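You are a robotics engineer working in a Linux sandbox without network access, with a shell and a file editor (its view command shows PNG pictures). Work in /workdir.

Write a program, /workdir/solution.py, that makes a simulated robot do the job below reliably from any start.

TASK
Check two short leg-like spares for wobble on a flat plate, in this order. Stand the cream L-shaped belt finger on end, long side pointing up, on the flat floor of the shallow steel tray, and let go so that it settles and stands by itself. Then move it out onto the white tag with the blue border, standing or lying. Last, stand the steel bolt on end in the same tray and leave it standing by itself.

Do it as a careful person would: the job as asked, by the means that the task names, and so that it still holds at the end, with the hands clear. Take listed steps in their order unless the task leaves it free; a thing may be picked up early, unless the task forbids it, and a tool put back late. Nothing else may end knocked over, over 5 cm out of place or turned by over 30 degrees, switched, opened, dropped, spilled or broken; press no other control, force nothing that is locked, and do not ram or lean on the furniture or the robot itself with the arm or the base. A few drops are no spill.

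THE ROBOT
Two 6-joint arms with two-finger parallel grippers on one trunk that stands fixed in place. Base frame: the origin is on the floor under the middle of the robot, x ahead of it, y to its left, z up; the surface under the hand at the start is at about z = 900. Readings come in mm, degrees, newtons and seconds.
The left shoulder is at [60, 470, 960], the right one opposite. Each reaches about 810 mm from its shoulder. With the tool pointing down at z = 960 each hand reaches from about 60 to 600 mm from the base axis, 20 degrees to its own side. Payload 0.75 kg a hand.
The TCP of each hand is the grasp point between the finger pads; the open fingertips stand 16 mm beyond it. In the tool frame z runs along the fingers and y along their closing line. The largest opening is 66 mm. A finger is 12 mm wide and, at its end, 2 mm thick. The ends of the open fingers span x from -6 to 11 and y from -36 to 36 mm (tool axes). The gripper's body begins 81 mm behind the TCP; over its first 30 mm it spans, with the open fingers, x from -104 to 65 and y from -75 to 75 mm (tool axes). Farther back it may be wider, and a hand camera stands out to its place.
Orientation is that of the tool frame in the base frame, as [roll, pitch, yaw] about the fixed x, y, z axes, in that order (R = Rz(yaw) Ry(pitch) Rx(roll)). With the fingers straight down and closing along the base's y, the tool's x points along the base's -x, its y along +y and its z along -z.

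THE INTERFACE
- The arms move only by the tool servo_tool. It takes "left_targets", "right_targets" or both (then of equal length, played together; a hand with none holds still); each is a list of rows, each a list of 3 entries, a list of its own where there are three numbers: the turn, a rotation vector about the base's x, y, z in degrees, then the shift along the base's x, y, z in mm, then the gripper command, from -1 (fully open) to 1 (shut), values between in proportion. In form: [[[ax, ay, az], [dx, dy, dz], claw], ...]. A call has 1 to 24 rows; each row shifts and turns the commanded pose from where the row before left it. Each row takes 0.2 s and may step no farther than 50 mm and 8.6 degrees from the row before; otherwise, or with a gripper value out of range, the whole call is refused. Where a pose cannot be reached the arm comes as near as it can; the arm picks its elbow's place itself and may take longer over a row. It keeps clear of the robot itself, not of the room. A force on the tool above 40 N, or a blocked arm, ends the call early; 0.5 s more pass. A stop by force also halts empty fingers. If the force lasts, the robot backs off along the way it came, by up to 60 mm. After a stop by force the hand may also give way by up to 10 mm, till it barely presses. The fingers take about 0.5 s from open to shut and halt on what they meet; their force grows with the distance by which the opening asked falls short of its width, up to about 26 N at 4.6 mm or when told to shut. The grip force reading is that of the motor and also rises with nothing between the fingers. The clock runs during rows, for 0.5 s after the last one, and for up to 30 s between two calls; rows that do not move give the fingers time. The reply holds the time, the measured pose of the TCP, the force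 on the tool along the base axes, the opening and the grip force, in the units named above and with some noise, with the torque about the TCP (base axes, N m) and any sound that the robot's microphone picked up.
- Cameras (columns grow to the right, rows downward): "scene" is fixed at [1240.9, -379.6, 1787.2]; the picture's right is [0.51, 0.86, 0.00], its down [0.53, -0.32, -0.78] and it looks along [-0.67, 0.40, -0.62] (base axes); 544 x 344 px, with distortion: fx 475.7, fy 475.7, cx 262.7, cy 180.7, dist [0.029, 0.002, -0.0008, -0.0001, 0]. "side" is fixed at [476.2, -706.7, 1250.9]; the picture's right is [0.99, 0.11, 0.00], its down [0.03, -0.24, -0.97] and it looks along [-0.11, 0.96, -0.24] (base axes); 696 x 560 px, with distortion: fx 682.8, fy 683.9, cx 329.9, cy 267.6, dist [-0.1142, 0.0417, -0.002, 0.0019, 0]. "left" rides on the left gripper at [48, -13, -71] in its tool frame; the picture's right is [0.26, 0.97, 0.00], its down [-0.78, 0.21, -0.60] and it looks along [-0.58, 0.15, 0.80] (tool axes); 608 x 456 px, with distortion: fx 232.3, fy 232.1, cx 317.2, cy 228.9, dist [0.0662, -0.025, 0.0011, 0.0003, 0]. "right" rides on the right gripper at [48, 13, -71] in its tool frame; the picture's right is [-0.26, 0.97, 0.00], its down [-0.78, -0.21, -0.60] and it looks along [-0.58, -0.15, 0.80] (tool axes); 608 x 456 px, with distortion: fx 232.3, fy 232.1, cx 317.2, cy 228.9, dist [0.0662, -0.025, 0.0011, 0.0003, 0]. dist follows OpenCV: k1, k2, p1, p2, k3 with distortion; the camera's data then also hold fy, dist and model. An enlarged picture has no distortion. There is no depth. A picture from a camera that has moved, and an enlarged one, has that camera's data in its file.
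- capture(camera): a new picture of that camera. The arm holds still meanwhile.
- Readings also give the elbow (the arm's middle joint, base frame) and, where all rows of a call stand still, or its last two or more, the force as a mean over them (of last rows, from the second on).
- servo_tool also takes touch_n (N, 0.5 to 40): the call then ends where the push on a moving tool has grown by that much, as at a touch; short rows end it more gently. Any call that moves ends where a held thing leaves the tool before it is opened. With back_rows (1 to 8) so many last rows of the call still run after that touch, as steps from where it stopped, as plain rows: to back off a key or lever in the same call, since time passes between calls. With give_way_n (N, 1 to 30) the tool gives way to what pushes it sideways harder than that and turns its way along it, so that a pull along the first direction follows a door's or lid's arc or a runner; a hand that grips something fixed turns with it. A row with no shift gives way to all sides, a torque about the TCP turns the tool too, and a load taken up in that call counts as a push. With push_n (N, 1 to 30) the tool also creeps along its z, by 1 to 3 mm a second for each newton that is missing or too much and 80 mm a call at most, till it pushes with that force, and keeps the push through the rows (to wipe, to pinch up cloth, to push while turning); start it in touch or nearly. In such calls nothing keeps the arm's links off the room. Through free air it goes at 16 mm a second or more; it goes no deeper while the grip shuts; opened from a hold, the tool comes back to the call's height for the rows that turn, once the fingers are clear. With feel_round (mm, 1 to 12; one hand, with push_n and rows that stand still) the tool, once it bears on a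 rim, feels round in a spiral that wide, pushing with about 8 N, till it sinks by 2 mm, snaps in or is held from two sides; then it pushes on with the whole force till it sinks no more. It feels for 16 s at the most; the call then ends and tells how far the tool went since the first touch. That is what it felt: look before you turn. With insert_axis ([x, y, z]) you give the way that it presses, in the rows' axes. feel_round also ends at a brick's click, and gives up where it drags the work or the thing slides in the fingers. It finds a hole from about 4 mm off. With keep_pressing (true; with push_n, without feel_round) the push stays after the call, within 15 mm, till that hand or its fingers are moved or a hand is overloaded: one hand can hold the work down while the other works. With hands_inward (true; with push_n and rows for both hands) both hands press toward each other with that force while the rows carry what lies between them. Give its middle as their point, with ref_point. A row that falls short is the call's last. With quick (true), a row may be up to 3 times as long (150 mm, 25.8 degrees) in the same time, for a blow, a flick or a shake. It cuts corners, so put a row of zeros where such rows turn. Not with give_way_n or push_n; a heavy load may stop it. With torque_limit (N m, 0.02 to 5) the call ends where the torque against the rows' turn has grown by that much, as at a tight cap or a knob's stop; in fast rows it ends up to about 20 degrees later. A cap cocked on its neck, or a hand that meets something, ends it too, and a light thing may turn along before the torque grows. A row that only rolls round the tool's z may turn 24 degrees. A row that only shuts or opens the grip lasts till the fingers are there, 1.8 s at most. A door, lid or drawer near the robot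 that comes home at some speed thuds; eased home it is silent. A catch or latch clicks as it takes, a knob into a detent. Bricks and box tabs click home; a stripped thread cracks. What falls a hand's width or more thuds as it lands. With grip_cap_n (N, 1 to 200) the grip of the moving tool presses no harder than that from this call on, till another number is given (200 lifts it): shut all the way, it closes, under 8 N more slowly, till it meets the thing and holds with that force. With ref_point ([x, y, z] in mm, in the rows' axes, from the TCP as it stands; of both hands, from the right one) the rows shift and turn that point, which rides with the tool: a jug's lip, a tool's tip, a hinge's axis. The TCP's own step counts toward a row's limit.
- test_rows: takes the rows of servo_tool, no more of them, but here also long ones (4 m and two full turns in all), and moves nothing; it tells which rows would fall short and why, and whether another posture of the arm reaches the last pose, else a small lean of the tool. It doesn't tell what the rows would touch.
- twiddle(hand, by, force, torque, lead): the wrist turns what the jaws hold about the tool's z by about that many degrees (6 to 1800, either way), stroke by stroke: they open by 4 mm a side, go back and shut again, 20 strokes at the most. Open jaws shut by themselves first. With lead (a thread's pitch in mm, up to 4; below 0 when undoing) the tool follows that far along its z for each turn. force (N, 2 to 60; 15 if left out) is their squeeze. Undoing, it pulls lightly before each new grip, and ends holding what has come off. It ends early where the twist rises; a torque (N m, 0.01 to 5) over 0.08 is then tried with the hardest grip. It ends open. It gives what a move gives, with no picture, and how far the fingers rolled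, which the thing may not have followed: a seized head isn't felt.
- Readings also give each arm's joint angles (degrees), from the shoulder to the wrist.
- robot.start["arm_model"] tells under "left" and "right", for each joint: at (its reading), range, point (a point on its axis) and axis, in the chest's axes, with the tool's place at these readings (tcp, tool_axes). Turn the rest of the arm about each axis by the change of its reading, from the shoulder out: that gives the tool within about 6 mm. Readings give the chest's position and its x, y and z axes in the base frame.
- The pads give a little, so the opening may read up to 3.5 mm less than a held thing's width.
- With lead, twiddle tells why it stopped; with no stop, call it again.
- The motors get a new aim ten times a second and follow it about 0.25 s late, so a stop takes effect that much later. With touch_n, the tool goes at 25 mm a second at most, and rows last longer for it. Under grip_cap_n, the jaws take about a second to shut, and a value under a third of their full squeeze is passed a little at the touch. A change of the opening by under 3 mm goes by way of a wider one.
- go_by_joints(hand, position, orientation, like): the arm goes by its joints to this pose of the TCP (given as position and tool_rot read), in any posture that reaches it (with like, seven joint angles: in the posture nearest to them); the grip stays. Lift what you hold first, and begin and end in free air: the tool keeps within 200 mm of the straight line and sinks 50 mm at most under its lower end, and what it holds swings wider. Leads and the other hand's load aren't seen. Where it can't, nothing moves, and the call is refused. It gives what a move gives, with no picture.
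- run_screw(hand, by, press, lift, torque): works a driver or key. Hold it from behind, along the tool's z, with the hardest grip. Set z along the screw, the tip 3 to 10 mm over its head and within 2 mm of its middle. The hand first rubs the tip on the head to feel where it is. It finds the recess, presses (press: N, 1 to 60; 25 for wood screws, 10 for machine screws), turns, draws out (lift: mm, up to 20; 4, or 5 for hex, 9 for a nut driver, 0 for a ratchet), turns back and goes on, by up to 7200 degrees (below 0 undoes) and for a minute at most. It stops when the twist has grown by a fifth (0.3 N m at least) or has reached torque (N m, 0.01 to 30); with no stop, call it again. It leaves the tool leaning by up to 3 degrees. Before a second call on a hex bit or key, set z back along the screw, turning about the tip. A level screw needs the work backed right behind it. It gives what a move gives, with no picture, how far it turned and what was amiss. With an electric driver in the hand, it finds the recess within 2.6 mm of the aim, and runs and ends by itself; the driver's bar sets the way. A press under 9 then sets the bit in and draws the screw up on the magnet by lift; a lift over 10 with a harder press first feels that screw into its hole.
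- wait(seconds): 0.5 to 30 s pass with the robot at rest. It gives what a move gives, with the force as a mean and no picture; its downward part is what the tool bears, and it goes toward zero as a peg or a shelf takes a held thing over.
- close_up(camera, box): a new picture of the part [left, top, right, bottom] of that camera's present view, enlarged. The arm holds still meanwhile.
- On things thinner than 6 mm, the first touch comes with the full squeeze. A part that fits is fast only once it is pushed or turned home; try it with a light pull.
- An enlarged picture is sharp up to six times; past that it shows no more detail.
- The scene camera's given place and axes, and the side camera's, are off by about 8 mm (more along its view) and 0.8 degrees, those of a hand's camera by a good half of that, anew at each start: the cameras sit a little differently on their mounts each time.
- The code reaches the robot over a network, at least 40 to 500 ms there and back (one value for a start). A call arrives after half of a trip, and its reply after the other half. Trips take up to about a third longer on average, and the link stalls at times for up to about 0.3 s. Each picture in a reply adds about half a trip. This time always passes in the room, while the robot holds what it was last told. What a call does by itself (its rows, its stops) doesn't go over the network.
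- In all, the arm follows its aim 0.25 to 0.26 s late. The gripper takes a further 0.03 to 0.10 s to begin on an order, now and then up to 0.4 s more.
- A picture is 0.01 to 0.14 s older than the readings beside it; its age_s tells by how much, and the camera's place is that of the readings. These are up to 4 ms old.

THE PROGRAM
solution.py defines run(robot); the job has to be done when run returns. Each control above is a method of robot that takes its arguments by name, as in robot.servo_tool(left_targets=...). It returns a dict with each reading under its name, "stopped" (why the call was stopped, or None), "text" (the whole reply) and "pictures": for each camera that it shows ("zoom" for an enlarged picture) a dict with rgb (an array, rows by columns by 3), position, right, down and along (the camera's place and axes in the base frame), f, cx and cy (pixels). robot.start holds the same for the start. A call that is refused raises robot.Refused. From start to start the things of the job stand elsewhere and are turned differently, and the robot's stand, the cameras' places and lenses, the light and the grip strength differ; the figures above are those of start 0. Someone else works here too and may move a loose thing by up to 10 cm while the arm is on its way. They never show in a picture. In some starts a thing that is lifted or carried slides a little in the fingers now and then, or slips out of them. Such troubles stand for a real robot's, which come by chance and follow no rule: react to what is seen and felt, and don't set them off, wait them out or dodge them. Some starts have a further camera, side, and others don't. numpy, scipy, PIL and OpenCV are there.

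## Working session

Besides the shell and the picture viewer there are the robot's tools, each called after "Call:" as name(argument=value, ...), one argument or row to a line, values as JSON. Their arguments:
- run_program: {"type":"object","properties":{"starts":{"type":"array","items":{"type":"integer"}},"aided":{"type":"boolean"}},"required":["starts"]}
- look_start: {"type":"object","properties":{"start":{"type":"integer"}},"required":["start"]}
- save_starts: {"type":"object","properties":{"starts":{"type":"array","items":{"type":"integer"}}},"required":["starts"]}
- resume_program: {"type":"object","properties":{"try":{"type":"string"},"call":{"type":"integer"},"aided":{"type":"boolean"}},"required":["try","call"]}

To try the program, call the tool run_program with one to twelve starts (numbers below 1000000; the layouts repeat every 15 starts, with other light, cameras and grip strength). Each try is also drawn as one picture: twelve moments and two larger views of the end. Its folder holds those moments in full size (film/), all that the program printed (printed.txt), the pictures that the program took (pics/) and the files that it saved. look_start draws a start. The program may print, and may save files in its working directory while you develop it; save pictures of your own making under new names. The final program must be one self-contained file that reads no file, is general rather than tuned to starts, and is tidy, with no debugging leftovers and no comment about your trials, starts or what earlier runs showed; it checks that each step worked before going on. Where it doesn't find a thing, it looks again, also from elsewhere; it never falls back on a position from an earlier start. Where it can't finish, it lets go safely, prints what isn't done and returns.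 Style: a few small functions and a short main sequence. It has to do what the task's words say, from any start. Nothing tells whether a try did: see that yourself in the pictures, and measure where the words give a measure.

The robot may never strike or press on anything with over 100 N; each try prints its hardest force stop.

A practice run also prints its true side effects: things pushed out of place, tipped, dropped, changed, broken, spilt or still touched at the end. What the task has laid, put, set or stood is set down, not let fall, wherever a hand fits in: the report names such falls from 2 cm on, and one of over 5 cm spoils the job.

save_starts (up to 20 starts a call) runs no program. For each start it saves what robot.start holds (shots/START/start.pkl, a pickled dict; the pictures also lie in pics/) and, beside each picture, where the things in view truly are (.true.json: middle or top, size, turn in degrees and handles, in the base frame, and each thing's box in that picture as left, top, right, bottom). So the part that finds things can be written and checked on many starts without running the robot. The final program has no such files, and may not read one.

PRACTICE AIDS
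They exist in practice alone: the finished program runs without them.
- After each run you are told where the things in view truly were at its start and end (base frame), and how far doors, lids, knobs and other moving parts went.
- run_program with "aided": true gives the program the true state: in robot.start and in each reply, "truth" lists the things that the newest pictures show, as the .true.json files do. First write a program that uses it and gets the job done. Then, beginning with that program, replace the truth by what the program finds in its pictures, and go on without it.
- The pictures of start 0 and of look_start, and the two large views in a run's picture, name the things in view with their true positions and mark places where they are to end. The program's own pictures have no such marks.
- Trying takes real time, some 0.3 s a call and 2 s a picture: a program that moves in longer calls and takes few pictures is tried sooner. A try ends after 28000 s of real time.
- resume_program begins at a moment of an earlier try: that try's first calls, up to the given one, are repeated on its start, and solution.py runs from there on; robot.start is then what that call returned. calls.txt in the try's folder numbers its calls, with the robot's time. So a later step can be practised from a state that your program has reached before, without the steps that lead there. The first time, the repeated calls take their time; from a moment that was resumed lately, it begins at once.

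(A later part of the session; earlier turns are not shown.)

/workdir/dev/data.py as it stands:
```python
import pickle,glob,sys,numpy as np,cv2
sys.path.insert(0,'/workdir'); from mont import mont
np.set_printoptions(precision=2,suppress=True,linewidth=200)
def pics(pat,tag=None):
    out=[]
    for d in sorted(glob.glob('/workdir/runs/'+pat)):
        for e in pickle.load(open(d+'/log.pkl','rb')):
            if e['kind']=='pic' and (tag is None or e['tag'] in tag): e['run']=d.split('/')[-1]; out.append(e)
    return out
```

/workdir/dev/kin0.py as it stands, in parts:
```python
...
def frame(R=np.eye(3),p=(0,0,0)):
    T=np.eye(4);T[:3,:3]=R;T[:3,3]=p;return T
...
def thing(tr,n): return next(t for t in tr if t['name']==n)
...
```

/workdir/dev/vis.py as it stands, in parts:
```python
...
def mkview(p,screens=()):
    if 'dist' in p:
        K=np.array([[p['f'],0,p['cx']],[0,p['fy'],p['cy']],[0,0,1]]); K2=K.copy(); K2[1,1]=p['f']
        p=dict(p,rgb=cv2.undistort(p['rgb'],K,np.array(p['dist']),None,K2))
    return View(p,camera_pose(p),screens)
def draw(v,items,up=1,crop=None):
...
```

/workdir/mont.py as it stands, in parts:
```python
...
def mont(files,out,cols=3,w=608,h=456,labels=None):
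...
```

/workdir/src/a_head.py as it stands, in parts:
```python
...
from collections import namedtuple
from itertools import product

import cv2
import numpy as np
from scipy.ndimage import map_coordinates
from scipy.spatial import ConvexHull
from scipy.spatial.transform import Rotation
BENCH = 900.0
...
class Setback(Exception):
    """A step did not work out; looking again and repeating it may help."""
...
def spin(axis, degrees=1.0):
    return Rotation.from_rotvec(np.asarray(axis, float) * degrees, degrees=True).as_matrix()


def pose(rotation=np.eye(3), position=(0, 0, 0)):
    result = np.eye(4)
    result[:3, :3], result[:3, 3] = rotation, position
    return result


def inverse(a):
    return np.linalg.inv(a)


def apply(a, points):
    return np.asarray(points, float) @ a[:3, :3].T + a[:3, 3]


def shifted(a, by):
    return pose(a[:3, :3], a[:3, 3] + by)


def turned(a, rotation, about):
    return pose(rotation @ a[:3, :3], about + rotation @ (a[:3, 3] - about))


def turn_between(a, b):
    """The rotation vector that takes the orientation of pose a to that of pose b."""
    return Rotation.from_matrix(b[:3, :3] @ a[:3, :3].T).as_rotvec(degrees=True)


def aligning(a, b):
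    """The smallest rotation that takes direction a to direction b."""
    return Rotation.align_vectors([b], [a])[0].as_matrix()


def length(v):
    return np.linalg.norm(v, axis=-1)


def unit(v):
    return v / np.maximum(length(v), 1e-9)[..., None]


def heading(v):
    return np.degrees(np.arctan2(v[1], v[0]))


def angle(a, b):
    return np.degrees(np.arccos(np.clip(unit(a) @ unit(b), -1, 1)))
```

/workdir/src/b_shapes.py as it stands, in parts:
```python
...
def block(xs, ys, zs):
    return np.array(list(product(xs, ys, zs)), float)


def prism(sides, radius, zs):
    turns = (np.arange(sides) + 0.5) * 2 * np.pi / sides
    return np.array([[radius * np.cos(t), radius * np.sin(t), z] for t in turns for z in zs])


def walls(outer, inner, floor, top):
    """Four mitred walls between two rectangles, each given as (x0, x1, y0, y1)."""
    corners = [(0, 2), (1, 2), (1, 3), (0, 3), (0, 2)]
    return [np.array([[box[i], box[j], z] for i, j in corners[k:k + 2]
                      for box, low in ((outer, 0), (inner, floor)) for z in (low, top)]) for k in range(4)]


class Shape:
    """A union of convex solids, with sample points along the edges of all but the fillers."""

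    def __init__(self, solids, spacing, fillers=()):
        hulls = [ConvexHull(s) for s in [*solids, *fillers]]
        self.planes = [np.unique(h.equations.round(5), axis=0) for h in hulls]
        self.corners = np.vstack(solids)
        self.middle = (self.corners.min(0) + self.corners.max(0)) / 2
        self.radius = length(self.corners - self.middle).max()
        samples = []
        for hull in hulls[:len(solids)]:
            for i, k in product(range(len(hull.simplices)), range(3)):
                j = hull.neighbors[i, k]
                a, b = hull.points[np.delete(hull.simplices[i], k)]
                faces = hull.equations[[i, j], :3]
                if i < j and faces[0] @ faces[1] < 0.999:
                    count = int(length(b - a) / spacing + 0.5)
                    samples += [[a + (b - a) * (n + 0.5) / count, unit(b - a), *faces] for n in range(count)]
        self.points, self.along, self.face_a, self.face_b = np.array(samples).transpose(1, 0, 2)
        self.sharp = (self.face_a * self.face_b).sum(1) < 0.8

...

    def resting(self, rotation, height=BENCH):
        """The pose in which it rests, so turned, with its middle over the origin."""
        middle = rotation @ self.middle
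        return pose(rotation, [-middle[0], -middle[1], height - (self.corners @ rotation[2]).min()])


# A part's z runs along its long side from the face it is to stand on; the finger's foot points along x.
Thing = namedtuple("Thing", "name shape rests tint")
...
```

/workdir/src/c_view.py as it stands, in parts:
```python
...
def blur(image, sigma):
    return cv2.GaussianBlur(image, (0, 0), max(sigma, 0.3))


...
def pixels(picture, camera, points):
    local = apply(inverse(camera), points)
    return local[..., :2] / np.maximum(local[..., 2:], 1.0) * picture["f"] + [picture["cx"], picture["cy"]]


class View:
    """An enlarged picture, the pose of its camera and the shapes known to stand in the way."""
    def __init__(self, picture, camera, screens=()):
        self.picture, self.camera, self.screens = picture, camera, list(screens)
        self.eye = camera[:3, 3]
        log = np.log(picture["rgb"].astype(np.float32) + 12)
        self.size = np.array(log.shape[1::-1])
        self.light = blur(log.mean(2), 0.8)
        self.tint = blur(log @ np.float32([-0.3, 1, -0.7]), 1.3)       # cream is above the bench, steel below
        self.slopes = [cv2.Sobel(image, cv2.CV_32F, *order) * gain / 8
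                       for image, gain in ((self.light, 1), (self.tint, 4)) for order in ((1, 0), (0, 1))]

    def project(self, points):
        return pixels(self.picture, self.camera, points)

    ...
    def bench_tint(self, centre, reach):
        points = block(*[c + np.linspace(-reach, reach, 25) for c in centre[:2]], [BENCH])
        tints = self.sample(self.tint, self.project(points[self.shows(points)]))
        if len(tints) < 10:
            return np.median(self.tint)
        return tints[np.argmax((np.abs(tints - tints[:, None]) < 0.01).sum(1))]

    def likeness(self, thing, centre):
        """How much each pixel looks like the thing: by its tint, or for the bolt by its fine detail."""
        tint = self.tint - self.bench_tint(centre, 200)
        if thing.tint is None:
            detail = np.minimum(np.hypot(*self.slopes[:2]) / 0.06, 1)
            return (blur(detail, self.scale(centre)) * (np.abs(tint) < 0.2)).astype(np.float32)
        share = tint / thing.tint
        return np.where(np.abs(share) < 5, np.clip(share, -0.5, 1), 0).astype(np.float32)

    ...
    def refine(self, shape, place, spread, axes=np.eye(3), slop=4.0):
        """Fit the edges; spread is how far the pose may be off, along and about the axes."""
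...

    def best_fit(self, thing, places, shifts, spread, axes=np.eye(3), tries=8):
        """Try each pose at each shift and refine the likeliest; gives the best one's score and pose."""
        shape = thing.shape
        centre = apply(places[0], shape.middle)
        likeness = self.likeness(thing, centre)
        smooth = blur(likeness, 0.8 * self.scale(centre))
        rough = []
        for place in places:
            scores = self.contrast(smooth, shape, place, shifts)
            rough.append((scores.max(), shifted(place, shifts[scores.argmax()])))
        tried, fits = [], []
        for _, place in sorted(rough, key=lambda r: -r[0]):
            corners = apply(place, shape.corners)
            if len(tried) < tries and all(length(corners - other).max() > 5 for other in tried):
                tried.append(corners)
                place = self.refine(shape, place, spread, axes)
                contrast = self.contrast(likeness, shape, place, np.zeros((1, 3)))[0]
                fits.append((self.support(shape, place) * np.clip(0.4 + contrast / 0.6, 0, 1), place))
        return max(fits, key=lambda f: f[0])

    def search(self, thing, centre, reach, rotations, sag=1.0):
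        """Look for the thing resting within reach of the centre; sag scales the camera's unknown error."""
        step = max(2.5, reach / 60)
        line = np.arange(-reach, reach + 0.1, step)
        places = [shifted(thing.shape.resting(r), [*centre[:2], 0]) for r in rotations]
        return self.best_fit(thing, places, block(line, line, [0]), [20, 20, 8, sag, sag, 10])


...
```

View /workdir/m.png

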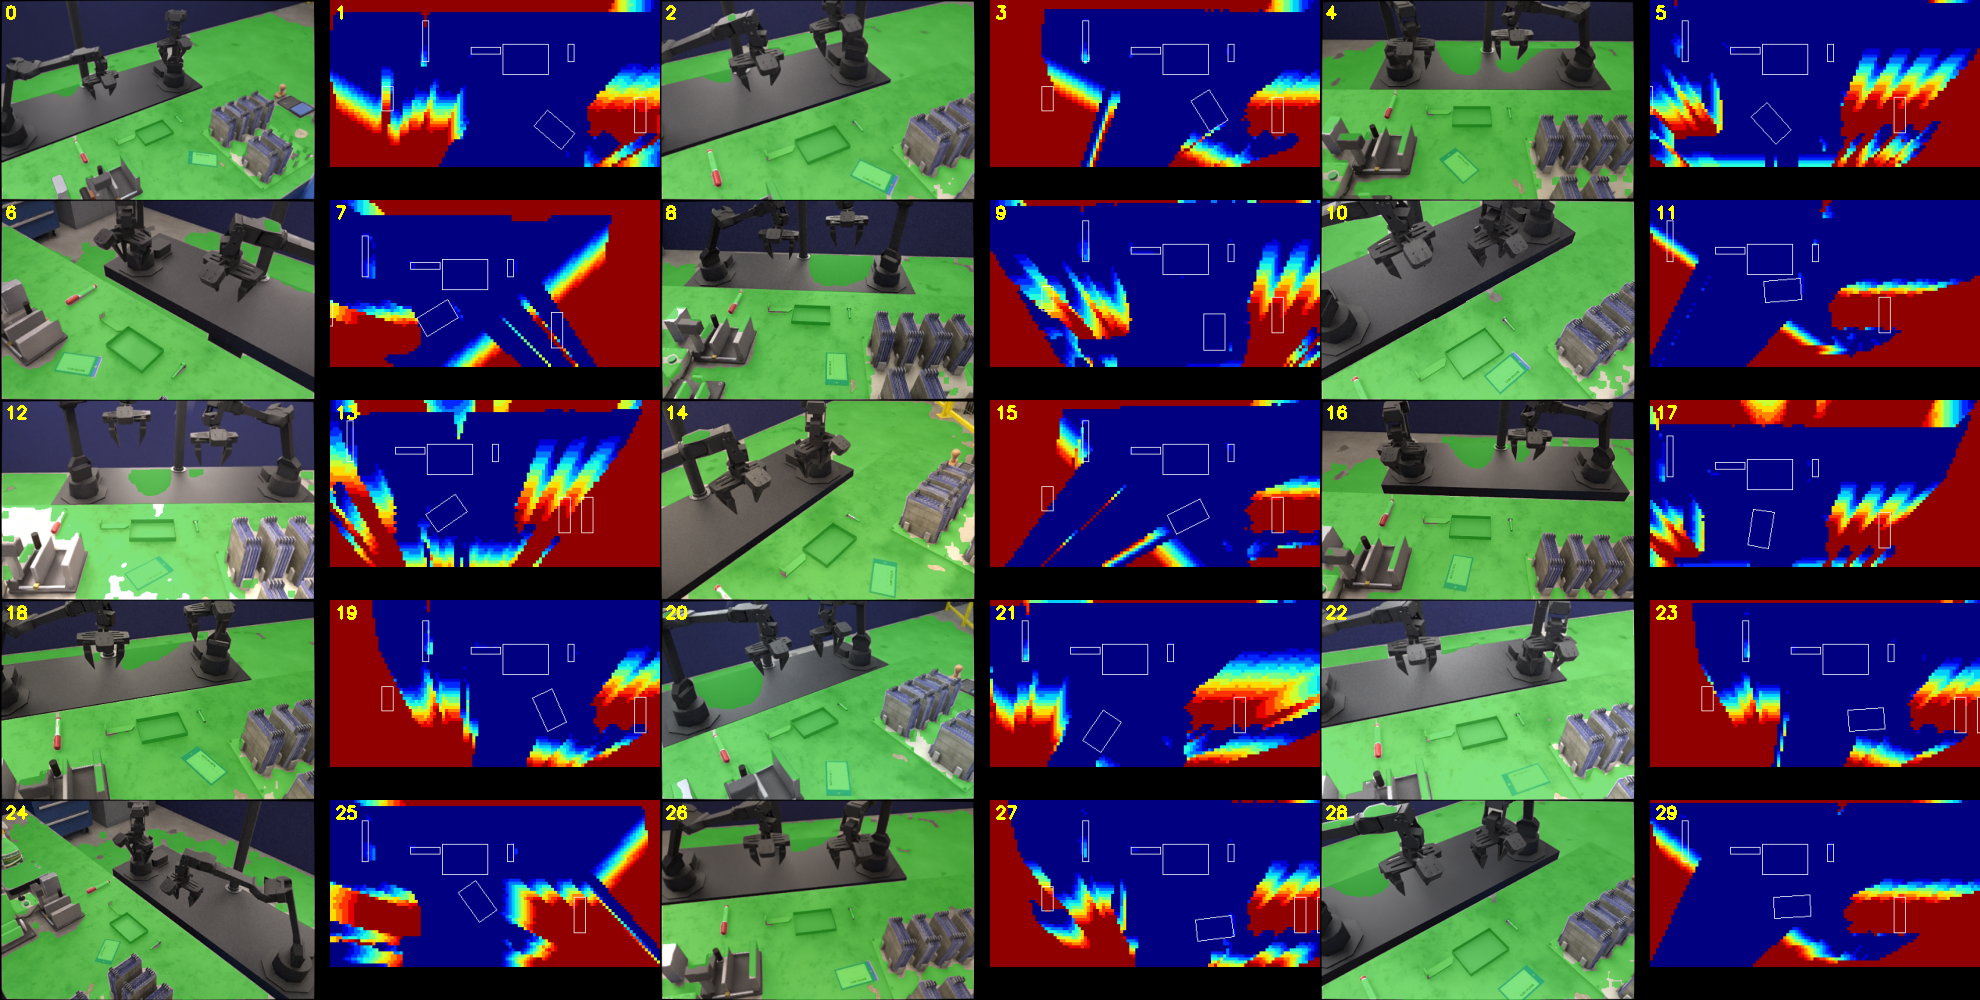

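```bash
cd /workdir/src; python3 - <<'E'
s=open('a_head.py').read()
s=s.replace("from itertools import product\n","from functools import lru_cache\nfrom itertools import product\n")
s=s.replace("from scipy.ndimage import map_coordinates\n","from scipy.ndimage import map_coordinates, maximum_filter1d\n")
s=s.replace("    return Rotation.from_rotvec(np.asarray(axis, float) * degrees, degrees=True).as_matrix()","    return cv2.Rodrigues(np.radians(np.asarray(axis, float) * degrees))[0]")
s=s.replace('''def aligning(a, b):
    """The smallest rotation that takes direction a to direction b."""
    return Rotation.align_vectors([b], [a])[0].as_matrix()


''','')
s=s.replace('''def heading(v):
    return np.degrees(np.arctan2(v[1], v[0]))
''','''def heading(x, y):
    return np.degrees(np.arctan2(y, x))


def arccos(cosine):
    return np.degrees(np.arccos(np.clip(cosine, -1, 1)))
''')
s=s.replace("    return np.degrees(np.arccos(np.clip(unit(a) @ unit(b), -1, 1)))","    return arccos(unit(a) @ unit(b))")
open('a_head.py','w').write(s)

s=open('b_shapes.py').read()
s=s[:s.index("# A part's z runs")]
s=s.replace('''    def resting(self, rotation, height=BENCH):
        """The pose in which it rests, so turned, with its middle over the origin."""
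        middle = rotation @ self.middle
        return pose(rotation, [-middle[0], -middle[1], height - (self.corners @ rotation[2]).min()])
''','''    def distance(self, place, points):
        """About how far the nearest of the points is from the shape; below zero inside it."""
        near = points[length(points - apply(place, self.middle)) < self.radius + 50]
        local = apply(inverse(place), near).T
        return min((planes[:, :3] @ local + planes[:, 3:]).max(0).min(initial=50) for planes in self.planes)

    def height(self, place):
        return apply(place, self.corners)[:, 2].min() - BENCH

    def resting(self, rotation, spot):
        """The pose in which it rests on the bench, so turned, with its middle over the spot."""
        place = pose(rotation, spot - rotation @ self.middle)
        return shifted(place, -self.height(place) * Z)
''')
s+='''# rests: the ways a thing lies on the bench; leans: the ways it may lie on a rim; looks: its tint against
# the bench's. A part's z runs up from the face it is to stand on, and the finger's foot points along x.
# A part is pinched at its hold, from one of its sides (heading, width). A site has spots to set it on.
Thing = namedtuple("Thing", "name shape looks rests leans hold sides spots", defaults=[[np.eye(3)]] + [[]] * 4)
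BLADE = [(-12, 0), (12, 0), (12, 82), (-2, 98), (-8, 98), (-12, 90)]
FINGER = Thing(
    "belt finger",
    Shape([np.array([[x, y, z] for x in (0, 6) for y, z in BLADE]), block((6, 30), (-12, 12), (0, 6))], 3),
    looks=0.025, rests=[np.eye(3), spin(Y, -90), spin(X, 90), spin(X, -90), spin(Y, 104.5)],
    leans=[spin(Y, -74), spin(Y, -103), spin(X, 74), spin(X, -74), spin(Y, 88)],
    hold=np.array([3, 0, 50]), sides=[(0, 24), (90, 6), (180, 24), (270, 6)])
BOLT = Thing(
    "bolt", Shape([prism(6, 9.6, (0, 7)), prism(16, 4.8, (7, 57.5))], 1.6),
    looks="sparkling", rests=[np.eye(3), spin(Y, -93.5)], leans=[spin(Y, -72), spin(Y, -115)],
    hold=np.array([0, 0, 41]), sides=[(yaw, 10) for yaw in range(0, 360, 60)])
TRAY = Thing(
    "tray", Shape(walls((-50, 50, -75, 75), (-49, 49, -74, 74), 1, 18), 5, [block((-49, 49), (-74, 74), (0, 0.8))]),
    looks=-0.035, spots=[(0, 0, 1), (0, 30, 1), (0, -30, 1), (15, 0, 1), (-15, 0, 1)])
TAG = Thing(
    "tag", Shape(walls((-60, 60, -35, 35), (-55, 42, -30, 30), 0, 1), 5),
    looks=-0.25, spots=[(0, 0, 1), (18, 0, 1), (-22, 0, 1)])

# The gripper, in the tool frame.
PINCH = np.array([1, 0, 5])
PADS = block((-6, 10), [0], [16])
BODY = Shape([block((-104, 65), (-75, 75), (-125, -81)), block((-28, 55), (-70, 70), (-81, -55)),
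              block((-40, 40), (-40, 40), (-240, -125))], 30)


@lru_cache
def jaws(gap):
    wedge = np.array([[x, y, 16.4] for x in (-2.3, 8) for y in (0.2, 0.4)]
                     + [[x, y, -60] for x in (-27.4, 24.5) for y in (6.5, 30.5)])
    knuckle = block((-22, 26), (6, 48), (-66, -36))
    wedges, knuckles = ([(solid + Y * gap / 2) * [1, side, 1] for side in (1, -1)] for solid in (wedge, knuckle))
    return Shape(wedges, 1.5, knuckles)


'''
open('b_shapes.py','w').write(s)

s=open('c_view.py').read()
s=s.replace('''        """How much each pixel looks like the thing: by its tint, or for the bolt by its fine detail."""
        tint = self.tint - self.bench_tint(centre, 200)
        if thing.tint is None:
''','''        """How much each pixel looks like the thing."""
        if thing.looks == "black":
            return np.clip(np.percentile(self.light, 90) - self.light - 0.4, 0, 0.6) / 0.6
        tint = self.tint - self.bench_tint(centre, 200)
        if thing.looks == "sparkling":
''').replace("share = tint / thing.tint","share = tint / thing.looks")
s=s.replace('''gives the best one's score and pose."""''','''gives scores and poses, the best first."""''').replace("def best_fit(","def fits(")
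s=s.replace("        return max(fits, key=lambda f: f[0])","        return sorted(fits, key=lambda f: -f[0])")
s=s[:s.index("    def search(")]+'''    def search(self, thing, centre, reach):
        """Look for the thing lying or standing in any way within reach of the centre."""
        line = np.arange(-reach, reach + 0.1, max(2.5, reach / 40))
        places = [thing.shape.resting(spin(Z, yaw) @ rest, centre)
                  for rest in thing.rests + thing.leans * (reach < 50) for yaw in range(0, 360, 9)]
        return self.fits(thing, places, block(line, line, [0]), [20, 20, 8, 2, 2, 10], tries=12)


def enlarge(robot, name, camera, points):
    """A close-up by that camera of the box round the points, or None if they are out of its view."""
    whole = robot.start["pictures"][name]
    size = np.array(whole["rgb"].shape[1::-1])
    spots = np.clip(pixels(whole, camera, points), 0, size)
    if np.ptp(spots, axis=0).min() < 12:
        return None
    half = np.maximum(np.ptp(spots, axis=0), size / 6) / 2
    middle = np.clip((spots.min(0) + spots.max(0)) / 2, half, size - half)
    box = [int(v) for v in (*(middle - half), *(middle + half))]
    return robot.close_up(camera=name, box=box)["pictures"]["zoom"]


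def around(shape, place, margin):
    return (apply(place, shape.corners)[:, None] + block((-margin, margin), (-margin, margin), (-8, 8))).reshape(-1, 3)


'''
open('c_view.py','w').write(s)
E
cat > d_arm.py <<'E'
# ---------------------------------------------------------------- arms

UPPER_ARM, FOREARM, HAND, CRANK = 305.94, 300.0, 200.0, 11.31
LIMITS = np.array([[-175, -104, 2, -175, -105, -175], [175, 70, 178, 175, 126, 175]])
PLAY = np.array([0.14, 1.3, 0.4, 0.35, 0.45, 0.25])        # how far a joint's aim must lead it to move it
OPEN, SHUT = 66, 0


def leaning(yaw, tilt):
    """The tool pointing down, then leant by tilt so that it points toward yaw with its camera underneath."""
    return spin(Z, yaw) @ spin(Y, 180 - tilt)


class Arm:
    """One arm: its kinematics, its moves, and what its hand camera sees."""

    def __init__(self, robot, name, side):
        self.robot, self.name, self.side = robot, name, side
        self.shoulder = np.array([60, 470 * side, 960])
        self.parking = pose(leaning(20 * side, 0), [200, 560 * side, 1150])
        self.slack, self.opening, self.part, self.held, self.mount = np.zeros(6), OPEN, None, None, None
        self.read(robot.start)

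    def read(self, reply):
        turn = Rotation.from_euler("xyz", reply[f"{self.name}_tool_rot"], degrees=True)
        self.pose = pose(turn.as_matrix(), reply[f"{self.name}_position"])
        self.bend = np.copysign(1, reply[f"{self.name}_joint angles"][5])
        self.joints = self.solve(self.pose, self.bend)
        self.gap = reply[f"{self.name}_finger_gap"]

    def forward(self, q):
        waist = spin(Z, q[0])
        forearm = waist @ spin(Y, q[1] + q[2] - 90)
        tool = forearm @ spin(X, q[3]) @ spin(Y, q[4]) @ spin(X, q[5]) @ spin(Y, 90)
        elbow = self.shoulder + waist @ spin(Y, q[1] + CRANK) @ Z * UPPER_ARM
        return pose(tool, elbow + forearm @ X * FOREARM + tool @ Z * HAND)

    def wrist(self, hand):
        return apply(hand, -HAND * Z) - self.shoulder

    def solve(self, hand, bend=1):
        wrist = self.wrist(hand)
        span, yaw, rise = length(wrist), heading(*wrist[:2]), 90 - angle(wrist, Z)
        shoulder = 90 - rise - CRANK - arccos((UPPER_ARM ** 2 + span ** 2 - FOREARM ** 2) / (2 * UPPER_ARM * span))
        dip = arccos((FOREARM ** 2 + span ** 2 - UPPER_ARM ** 2) / (2 * FOREARM * span)) - rise
        m = (spin(Z, yaw) @ spin(Y, dip)).T @ hand[:3, :3] @ spin(Y, -90)
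        return np.array([yaw, shoulder, dip + 90 - shoulder, heading(-bend * m[2, 0], bend * m[1, 0]),
                         bend * arccos(m[0, 0]), heading(bend * m[0, 2], bend * m[0, 1])])

    def strain(self, hand):
        """How awkward the pose is: the arm stretched or the wrist straight; infinite out of reach."""
        span = length(self.wrist(hand))
        if span > 594 or hand[2, 2] > -0.25:
            return np.inf
        q = self.solve(hand)
        if np.any(q < LIMITS[0] + 12) or np.any(q > LIMITS[1] - 12):
            return np.inf
        return (max(span - 540, 0) / 25) ** 2 + (max(30 - q[4], 0) / 8) ** 2 + (q[3] ** 2 + q[5] ** 2) / 200 ** 2

    def send(self, steps, **options):
        rows = [[list(map(float, turn)), list(map(float, shift)), 1 - self.opening / 33] for turn, shift in steps]
        for first in range(0, len(rows), 24):
            reply = self.robot.servo_tool(**{f"{self.name}_targets": rows[first:first + 24]}, **options)
            self.read(reply)
            if reply["stopped"]:
                raise Setback(f"the {self.name} arm was stopped: {reply['stopped']}")

    def follow(self, path, pace):
        """Run along a joint path, easing in and out and taking up the play of each joint that moves."""
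        aims = [self.joints + self.slack]
        for before, after in zip([self.joints, *path], path):
            self.slack = np.clip(self.slack + 6 * (after - before), -PLAY, PLAY)
            aims.append(after + self.slack)
        along = np.cumsum([0] + [max(length(turn) / 7, length(shift) / 40, 1e-6) for turn, shift in self.steps(aims)])
        marks = along[-1] * (1 - np.cos(np.linspace(0, np.pi, int(1.6 * along[-1] / pace) + 3))) / 2
        self.send(self.steps(np.transpose([np.interp(marks, along, joint) for joint in np.transpose(aims)])))

    def steps(self, path):
        poses = [self.forward(q) for q in path]
        return [(turn_between(a, b), b[:3, 3] - a[:3, 3]) for a, b in zip(poses, poses[1:])]

    def glide(self, target, passes=1, pace=0.35):
        """Go straight to the target; further passes correct what the soft joints leave over."""
        for _ in range(passes):
            start = self.pose
            turn, shift = turn_between(start, target), target[:3, 3] - start[:3, 3]
            if length(turn) < 1.2 and length(shift * [1, 1, 0.6]) < 3:
                return
            path = np.array([self.solve(pose(spin(turn, s) @ start[:3, :3], start[:3, 3] + s * shift), self.bend)
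                             for s in np.linspace(0, 1, 12)])
            self.follow(np.clip(np.unwrap(path, period=360, axis=0)[1:], *LIMITS), pace)

    def grip(self, opening):
        self.opening = opening
        self.send(np.zeros((1, 2, 3)))

    def touch_down(self, lowest):
        """Creep down until the hand, or what it holds, bears lightly on something."""
        while self.pose[2, 3] > lowest:
            height, before = self.pose[2, 3], self.joints
            self.send(np.zeros((7, 2, 3)), push_n=3, insert_axis=[0, 0, -1])
            self.slack = np.clip(self.slack + 6 * (self.joints - before), -PLAY, PLAY)
            if height - self.pose[2, 3] < 1 and self.slack[1] > 0:
                return
            self.slack[1] = PLAY[1]
        raise Setback("nothing was felt underneath")

    def calibrate(self):
        """Find how the camera truly sits on the hand from where the open jaws appear."""
        nominal = pose(spin(Z, 90 - 14.83 * self.side) @ spin(X, -36.64), [47.2, -12.9 * self.side, -72.6])
        tips = block((-14, 22), (-46, 46), (6, 20))
        view = View(enlarge(self.robot, self.name, nominal, tips), nominal)
        line = np.arange(-16, 17, 2.0)
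        score, place = view.fits(Thing("jaws", jaws(round(self.gap)), "black"), [np.eye(4)], block(line, line, line),
                                 [6, 6, 6, 0.2, 0.2, 0.2])[0]
        if score < 0.4:
            raise Setback(f"the {self.name} hand's camera does not show its jaws clearly")
        self.mount = inverse(place) @ nominal

    def view(self, points, past_part=True):
        if self.mount is None:
            self.calibrate()
        picture = enlarge(self.robot, self.name, self.pose @ self.mount, points)
        if picture is None:
            raise Setback(f"the {self.name} hand's camera faces the wrong way")
        screens = [(jaws(round(self.gap)), self.pose)]
        if self.part and past_part:
            screens.append((self.part.shape, self.pose @ self.held))
        return View(picture, self.pose @ self.mount, screens)

    def spot(self, thing, guess, reach):
        """The thing's pose as seen from the hand, which takes out the errors in the hand's own readings."""
        view = self.view(around(thing.shape, guess, reach + 8))
        line = np.linspace(-reach, reach, 31)
        places = [turned(guess, spin(Z, yaw), apply(guess, thing.shape.middle)) for yaw in range(-15, 16, 5)]
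        spread = [20, 20, 15, 4, 4, 8]
        score, place = view.fits(thing, places, block(line, line, (-8, 0, 8)), spread)[0]
        if score < 0.4:
            raise Setback(f"the {thing.name} is not where it was seen")
        return view.refine(thing.shape, place, spread, slop=1)

    def check_hold(self):
        """Make sure that the part is still between the jaws, and see how it sits there now."""
        if self.gap < 1.5:
            raise Setback(f"the {self.part.name} is not in the hand")
        guess, axes = self.pose @ self.held, self.pose[:3, :3]
        for reach, swing in ((6, 6), (24, 60)):
            view = self.view(around(self.part.shape, guess, reach + swing / 2), past_part=False)
            line = np.arange(-reach, reach + 1, 2.0)
            places = [turned(guess, spin(axes[:, 1], a), apply(self.pose, PINCH)) for a in range(-swing, swing + 1, 6)]
            score, place = view.fits(self.part, places, block(line, [0], line) @ axes.T, [8, 1.5, 8, 2, 8, 2], axes)[0]
            if score > 0.4:
                self.held = inverse(self.pose) @ place
                return
        raise Setback(f"the {self.part.name} is not seen in the hand")


E
cd ../dev; cat > t4.py <<'E'
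from vis import *
exec(open('/workdir/src/d_arm.py').read())
err=pickle.load(open('jawerr.pkl','rb'))
class Fake:
    def __init__(s,st): s.start=st
    def close_up(s,camera,box):
        v=mkview(s.start['pictures'][camera]); p=dict(v.picture); l,t,r,b=box; k=2
        p['rgb']=cv2.resize(p['rgb'][t:b,l:r],None,fx=k,fy=k,interpolation=cv2.INTER_CUBIC); p['f']*=k; p['cx']=(p['cx']-l+.5)*k-.5; p['cy']=(p['cy']-t+.5)*k-.5; s.p=p
        return {'pictures':{'zoom':p}}
ims=[]
of=View.fits
def fits(s,*a,**k):
    r=of(s,*a,**k); print('%.2f'%r[0][0],end=' '); return r
View.fits=fits
for s in range(20):
    rb=Fake(pickle.load(open(f'/workdir/shots/{s}/start.pkl','rb')))
    for h,sd in (('left',1),('right',-1)):
        a=Arm(rb,h,sd); t=time.time()
        try: a.calibrate()
        except Setback as e: print(e); continue
        print(s,h,a.mount[:3,3]-[47.2,-12.9*sd,-72.6]-err[f'{s}{h}'][:3],'%.1f'%(time.time()-t), (a.joints-np.delete(rb.start[h+'_joint angles'],2)*[-sd,1,1,-sd,1,-sd]),length(a.forward(a.joints)-a.pose).max().round(3))
        if s<6: ims.append(draw(View(rb.p,a.mount),[(jaws(66),np.eye(4))]))
mont(ims,'/workdir/m.png',cols=3,w=640,h=300)
E
python3 t4.py
```

```text
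0.88 0 left [ 0.77 -0.19  1.05] 0.1 [ 0.01 -0.07 -0.03  0.04  0.08 -0.11] 0.0
0.85 0 right [-0.65  0.31  1.63] 0.1 [-0.07 -0.04  0.06 -0.04  0.    0.04] 0.0
0.79 1 left [-0.64 -0.35  0.79] 0.1 [-0.07 -0.06  0.06  0.11 -0.02 -0.04] 0.0
0.76 1 right [-0.04  0.11  0.74] 0.1 [ 0.02  0.07 -0.28 -0.07  0.21  0.12] 0.0
0.87 2 left [-0.05 -0.23  0.34] 0.1 [ 0.05 -0.15  0.26  0.08 -0.1   0.04] 0.0
0.79 2 right [ 0.27 -0.44  1.13] 0.1 [-0.04 -0.16  0.13  0.02 -0.03 -0.03] 0.0
0.85 3 left [-0.68  0.86  2.08] 0.1 [ 0.01 -0.15  0.15  0.03 -0.08 -0.1 ] 0.0
0.86 3 right [-1.03 -0.45  1.48] 0.1 [ 0.03 -0.07 -0.01 -0.02  0.06  0.02] 0.0
0.89 4 left [1.31 0.44 1.35] 0.1 [ 0.   -0.05  0.03  0.03  0.06 -0.09] 0.0
0.80 4 right [0.06 0.18 0.49] 0.1 [ 0.05 -0.2   0.22 -0.11 -0.15  0.04] 0.0
0.87 5 left [-0.02 -0.09  0.59] 0.1 [-0.03  0.91 -1.89  0.01  0.97 -0.02] 0.003
0.77 5 right [-0.44 -4.02  7.78] 0.1 [ 0.04 -0.03  0.13 -0.06 -0.04  0.05] 0.0
0.85 6 left [0.78 0.86 0.93] 0.1 [ 0.04 -0.16  0.13  0.02 -0.   -0.05] 0.0
0.83 6 right [-0.41  0.35 -1.08] 0.1 [-0.01 -0.15  0.09 -0.02 -0.01 -0.05] 0.0
0.81 7 left [ 0.09 -0.07  0.36] 0.1 [ 0.01 -0.13  0.08  0.04 -0.04 -0.09] 0.0
0.67 7 right [ 5.04 -0.38  0.8 ] 0.1 [-0.02 -0.08  0.06  0.01  0.02 -0.02] 0.0
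0.78 8 left [ 0.07 -1.37 -0.33] 0.1 [ 0.02 -0.13  0.07  0.12  0.01 -0.04] 0.0
0.79 8 right [-3.66  1.95  8.58] 0.1 [ 0.02 -0.07  0.07 -0.02  0.07  0.01] 0.0
0.88 9 left [-0.03  0.61  0.52] 0.1 [ 0.   -0.08  0.02  0.06 -0.02 -0.08] 0.0
0.72 9 right [-0.18  0.13  0.73] 0.1 [ 0.04 -0.02 -0.09  0.03  0.12  0.04] 0.0
0.82 10 left [-0.17  0.28  0.33] 0.1 [-0.06 -0.03 -0.09 -0.01  0.12 -0.06] 0.0
0.85 10 right [0.17 0.55 0.69] 0.1 [-0.02 -0.13  0.04 -0.07  0.01 -0.02] 0.0
0.81 11 left [ 0.1  -0.63  0.94] 0.1 [-0.05 -0.09  0.11  0.03 -0.11 -0.05] 0.0
0.79 11 right [0.47 0.09 1.13] 0.1 [ 0.06 -0.08  0.09 -0.02 -0.03  0.05] 0.0
0.85 12 left [-0.08 -0.12  0.47] 0.1 [ 0.02 -0.08  0.06  0.1  -0.02 -0.1 ] 0.0
0.77 12 right [0.1  0.47 0.94] 0.1 [ 0.04 -0.07 -0.02 -0.04  0.08  0.02] 0.0
0.85 13 left [ 0.19 -0.25  0.44] 0.1 [-0.06 -0.07  0.01  0.07 -0.03 -0.15] 0.0
0.85 13 right [1.08 0.14 1.11] 0.1 [-0.03 -0.   -0.   -0.07  0.11  0.08] 0.0
0.82 14 left [ 0.58 -0.71  1.08] 0.1 [ 0.02 -0.09  0.18  0.04 -0.07  0.01] 0.0
0.84 14 right [0.03 0.07 0.28] 0.1 [ 0.01 -0.12  0.11 -0.04 -0.09  0.  ] 0.0
0.79 15 left [-0.1  -0.04  0.72] 0.1 [-0.02 -0.06  0.03 -0.02  0.07 -0.04] 0.0
0.73 15 right [ 0.25 -0.03  0.36] 0.1 [ 0.01 -0.06 -0.07 -0.06  0.03  0.03] 0.0
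0.84 16 left [0.07 0.13 0.43] 0.1 [-0.02 -0.1   0.   -0.02 -0.04 -0.11] 0.0
0.79 16 right [-0.19  0.21  0.98] 0.1 [ 0.02 -0.24  0.37 -0.11 -0.16  0.01] 0.0
0.77 17 left [-0.04  0.37  0.48] 0.1 [ 0.03 -0.08 -0.01  0.09 -0.01 -0.07] 0.0
0.82 17 right [-0.23  0.14  0.43] 0.1 [-0.01 -0.13  0.07  0.05  0.02  0.11] 0.0
0.76 18 left [-0.27 -0.42  0.75] 0.1 [ 0.04 -0.12  0.01  0.07  0.12  0.03] 0.0
0.78 18 right [13.88 -8.53 18.68] 0.1 [ 0.03 -0.05  0.08 -0.02  0.1  -0.01] 0.0
0.68 19 left [-0.25  0.92  1.95] 0.1 [-0.02 -0.06 -0.01 -0.04  0.03 -0.03] 0.0
0.84 19 right [-0.18  0.2   0.11] 0.1 [ 0.04 -0.01 -0.12 -0.06  0.13  0.06] 0.0
```

```bash
cd /workdir/dev; sed -i "s/if s<6: ims/if f'{s}{h}' in ('5right','7right','8right','18right','0left','3left'): ims/; s/w=640,h=300/w=640,h=260/" t4.py; python3 t4.py >/dev/null && echo ok
```

```text
ok
```

View /workdir/m.png

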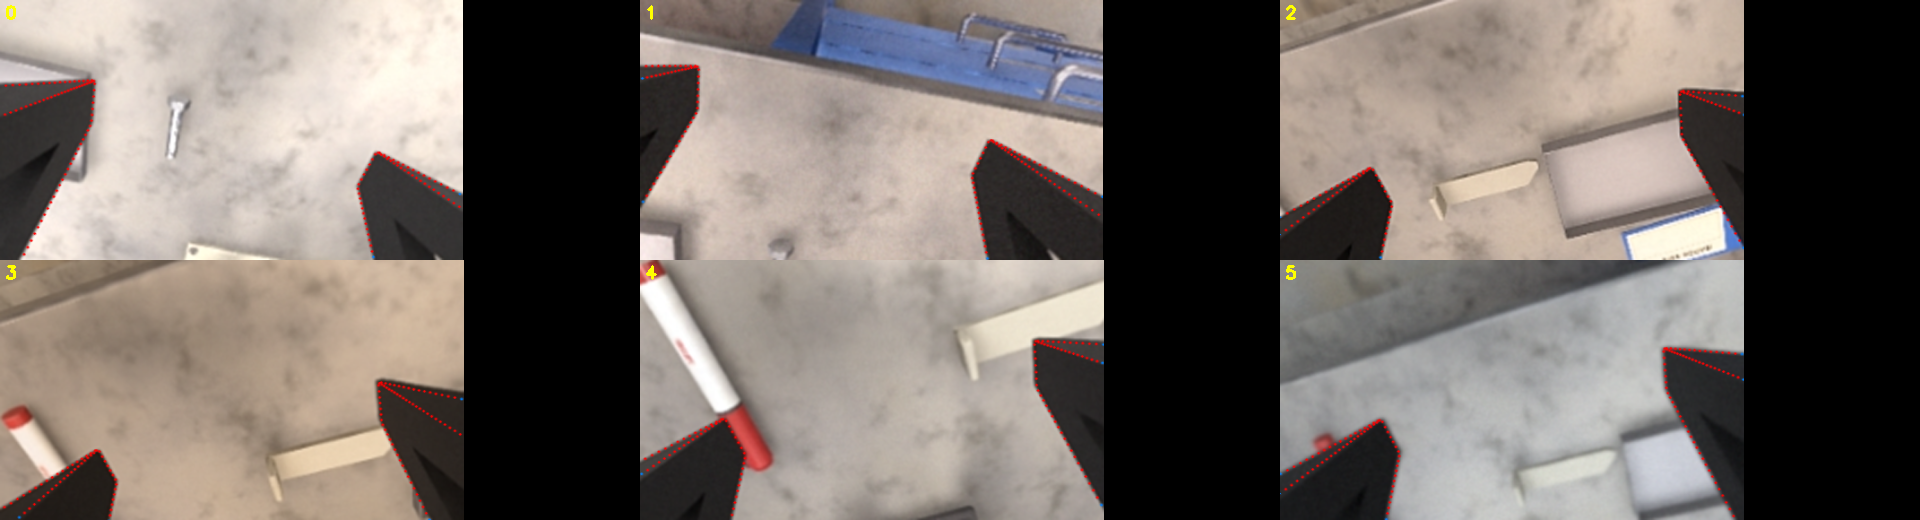

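```bash
cd /workdir/src; python3 - <<'E'
s=open('b_shapes.py').read()
s=s.replace("def __init__(self, solids, spacing, fillers=()):","def __init__(self, solids, spacing, fillers=(), creases=True):").replace("self.sharp = (self.face_a * self.face_b).sum(1) < 0.8","self.sharp = creases & ((self.face_a * self.face_b).sum(1) < 0.8)")
s=s.replace("return Shape(wedges, 1.5, knuckles)","return Shape(wedges, 1.5, knuckles, creases=False)")
open('b_shapes.py','w').write(s)
s=open('c_view.py').read()
old=s[s.index("        log = np.log("):s.index("    def project(")]
new='''        rgb = picture["rgb"].astype(np.float32) + 12
        self.size = np.array(rgb.shape[1::-1])
        self.light = blur(rgb.mean(2), 0.8)
        self.tint = blur(np.log(rgb) @ np.float32([-0.3, 1, -0.7]), 1.3)       # cream is above the bench, steel below
        self.slopes = [cv2.Sobel(image, cv2.CV_32F, *order) * gain / 8
                       for image, gain in ((self.light, 1 / cv2.dilate(self.light, np.ones((7, 7)))), (self.tint, 4))
                       for order in ((1, 0), (0, 1))]

'''
s=s.replace(old,new)
s=s.replace("np.clip(np.percentile(self.light, 90) - self.light - 0.4, 0, 0.6) / 0.6","np.clip(2 - 3 * self.light / np.percentile(self.light, 90), 0, 1)")
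open('c_view.py','w').write(s)
s=open('d_arm.py').read()
s=s.replace("tips = block((-14, 22), (-46, 46), (6, 20))","tips = block((-16, 22), (-52, 52), (0, 20))")
s=s.replace("        self.mount = inverse(place) @ nominal\n","        self.mount = inverse(place) @ nominal\n")
open('d_arm.py','w').write(s)
E
cd ../dev; sed -i "s/(a.joints-np.delete.*$/turn_between(pose(spin(Z,90-14.83*sd)@spin(X,-36.64)),a.mount),err[f'{s}{h}'][3:])/" t4.py; python3 t4.py
```

```text
0.98 0 left [0.27 0.02 0.22] 0.1 [ 0.21  0.11 -0.12] [ 0.27  0.34 -0.19]
0.98 0 right [-0.51  0.48  1.18] 0.1 [ 0.04 -0.22  0.24] [ 0.19 -0.39 -0.18]
0.97 1 left [-0.57  0.13 -0.  ] 0.1 [ 0.28  0.04 -0.14] [ 0.13 -0.05  0.15]
0.98 1 right [0.02 0.15 0.02] 0.1 [ 0.06  0.07 -0.07] [ 0.08  0.07 -0.22]
0.98 2 left [-0.29 -0.26 -0.33] 0.1 [ 0.18 -0.11 -0.24] [ 0.31 -0.36 -0.2 ]
0.96 2 right [ 0.14 -0.29  0.7 ] 0.1 [-0.07  0.09  0.19] [0.13 0.37 0.29]
0.99 3 left [-0.55  0.72  1.53] 0.1 [-0.11 -0.08  0.02] [-0.11 -0.03 -0.04]
0.98 3 right [-0.77 -0.46  1.03] 0.1 [ 0.02 -0.19 -0.11] [-0.13 -0.55 -0.01]
0.98 4 left [0.38 0.07 0.11] 0.1 [ 0.12  0.26 -0.15] [ 0.13  0.57 -0.21]
0.98 4 right [ 0.16  0.2  -0.08] 0.1 [-0.   -0.03  0.04] [ 0.01  0.02 -0.18]
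0.98 5 left [-0.29 -0.19 -0.43] 0.1 [ 0.21 -0.1  -0.31] [ 0.29 -0.37 -0.29]
0.98 5 right [-0.69 -3.76  6.85] 0.1 [-0.29  0.09  0.49] [-0.16  0.19  0.04]
0.98 6 left [ 0.15  0.32 -0.22] 0.1 [ 0.08  0.1  -0.28] [-0.09  0.17 -0.39]
0.97 6 right [-0.24  0.46 -1.63] 0.1 [-0.1  -0.28  0.22] [ 0.01 -0.75  0.15]
0.99 7 left [ 0.05 -0.07 -0.19] 0.1 [ 0.01  0.04 -0.03] [ 0.03  0.06 -0.03]
0.87 7 right [ 4.84 -0.15 -0.21] 0.1 [-0.36  0.06  0.45] [-0.07  0.03 -0.05]
0.98 8 left [ 0.06 -0.87 -1.18] 0.1 [ 0.19 -0.08 -0.27] [ 0.17 -0.19  0.03]
0.96 8 right [-3.82  2.28  7.79] 0.1 [-0.17 -0.09  0.41] [-0.13  0.02 -0.02]
0.98 9 left [-0.23  0.27 -0.19] 0.1 [-0.03 -0.1  -0.28] [-0.17 -0.29 -0.41]
0.96 9 right [-0.34  0.05  0.22] 0.1 [ 0.05  0.1  -0.35] [-0.07  0.03 -0.08]
0.98 10 left [-0.04  0.09 -0.24] 0.1 [-0.12 -0.07 -0.01] [-0.18 -0.14 -0.04]
0.98 10 right [-0.07  0.11 -0.21] 0.1 [-0.06  0.04  0.02] [-0.1  -0.01 -0.01]
0.98 11 left [-0.02 -0.27  0.05] 0.1 [ 0.2   0.05 -0.2 ] [ 0.28  0.11 -0.1 ]
0.98 11 right [0.28 0.43 0.04] 0.1 [-0.29 -0.05  0.57] [-0.31 -0.    0.1 ]
0.99 12 left [-0.08 -0.03 -0.15] 0.1 [ 0.03 -0.01 -0.05] [ 0.04 -0.08 -0.05]
0.97 12 right [ 0.09 -0.09  0.03] 0.1 [-0.05 -0.03 -0.04] [ 0.06  0.01 -0.13]
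0.98 13 left [-0.06  0.01 -0.28] 0.1 [ 0.12  0.05 -0.06] [ 0.08 -0.03 -0.06]
0.98 13 right [ 0.08  0.25 -0.04] 0.1 [-0.07  0.29  0.06] [-0.11  0.34 -0.09]
0.96 14 left [ 0.23 -0.53  0.21] 0.1 [ 0.25  0.19 -0.31] [ 0.51  0.41 -0.21]
0.98 14 right [ 0.09  0.34 -0.36] 0.1 [ 0.01 -0.2   0.31] [ 0.09 -0.41 -0.24]
0.98 15 left [ 0.02 -0.12  0.15] 0.1 [ 0.02 -0.08 -0.08] [ 0.13 -0.04 -0.11]
0.98 15 right [ 0.42 -0.04 -0.25] 0.1 [-0.23 -0.05  0.28] [ 0.02  0.02 -0.13]
0.98 16 left [-0.02 -0.07 -0.23] 0.1 [-0.1   0.07 -0.01] [-0.2   0.13  0.15]
0.97 16 right [0.01 0.32 0.41] 0.1 [-0.03 -0.04  0.17] [-0.03 -0.07 -0.19]
0.98 17 left [-0.12  0.45 -0.38] 0.1 [ 0.19 -0.12 -0.45] [-0.01 -0.29 -0.62]
0.98 17 right [-0.23  0.15 -0.18] 0.1 [ 0.1   0.09 -0.08] [ 0.07  0.14 -0.11]
0.98 18 left [-0.35 -0.17 -0.19] 0.1 [ 0.24  0.07 -0.24] [ 0.2  -0.06 -0.05]
0.95 18 right [13.96 -8.49 18.14] 0.1 [-0.15 -0.02  0.26] [-0.3   0.95  0.5 ]
0.98 19 left [-0.32  0.86  1.39] 0.1 [-0.06  0.08  0.03] [ 0.04  0.15 -0.28]
0.98 19 right [ 0.06  0.24 -0.29] 0.1 [-0.05 -0.14  0.2 ] [-0.01 -0.29 -0.18]
```

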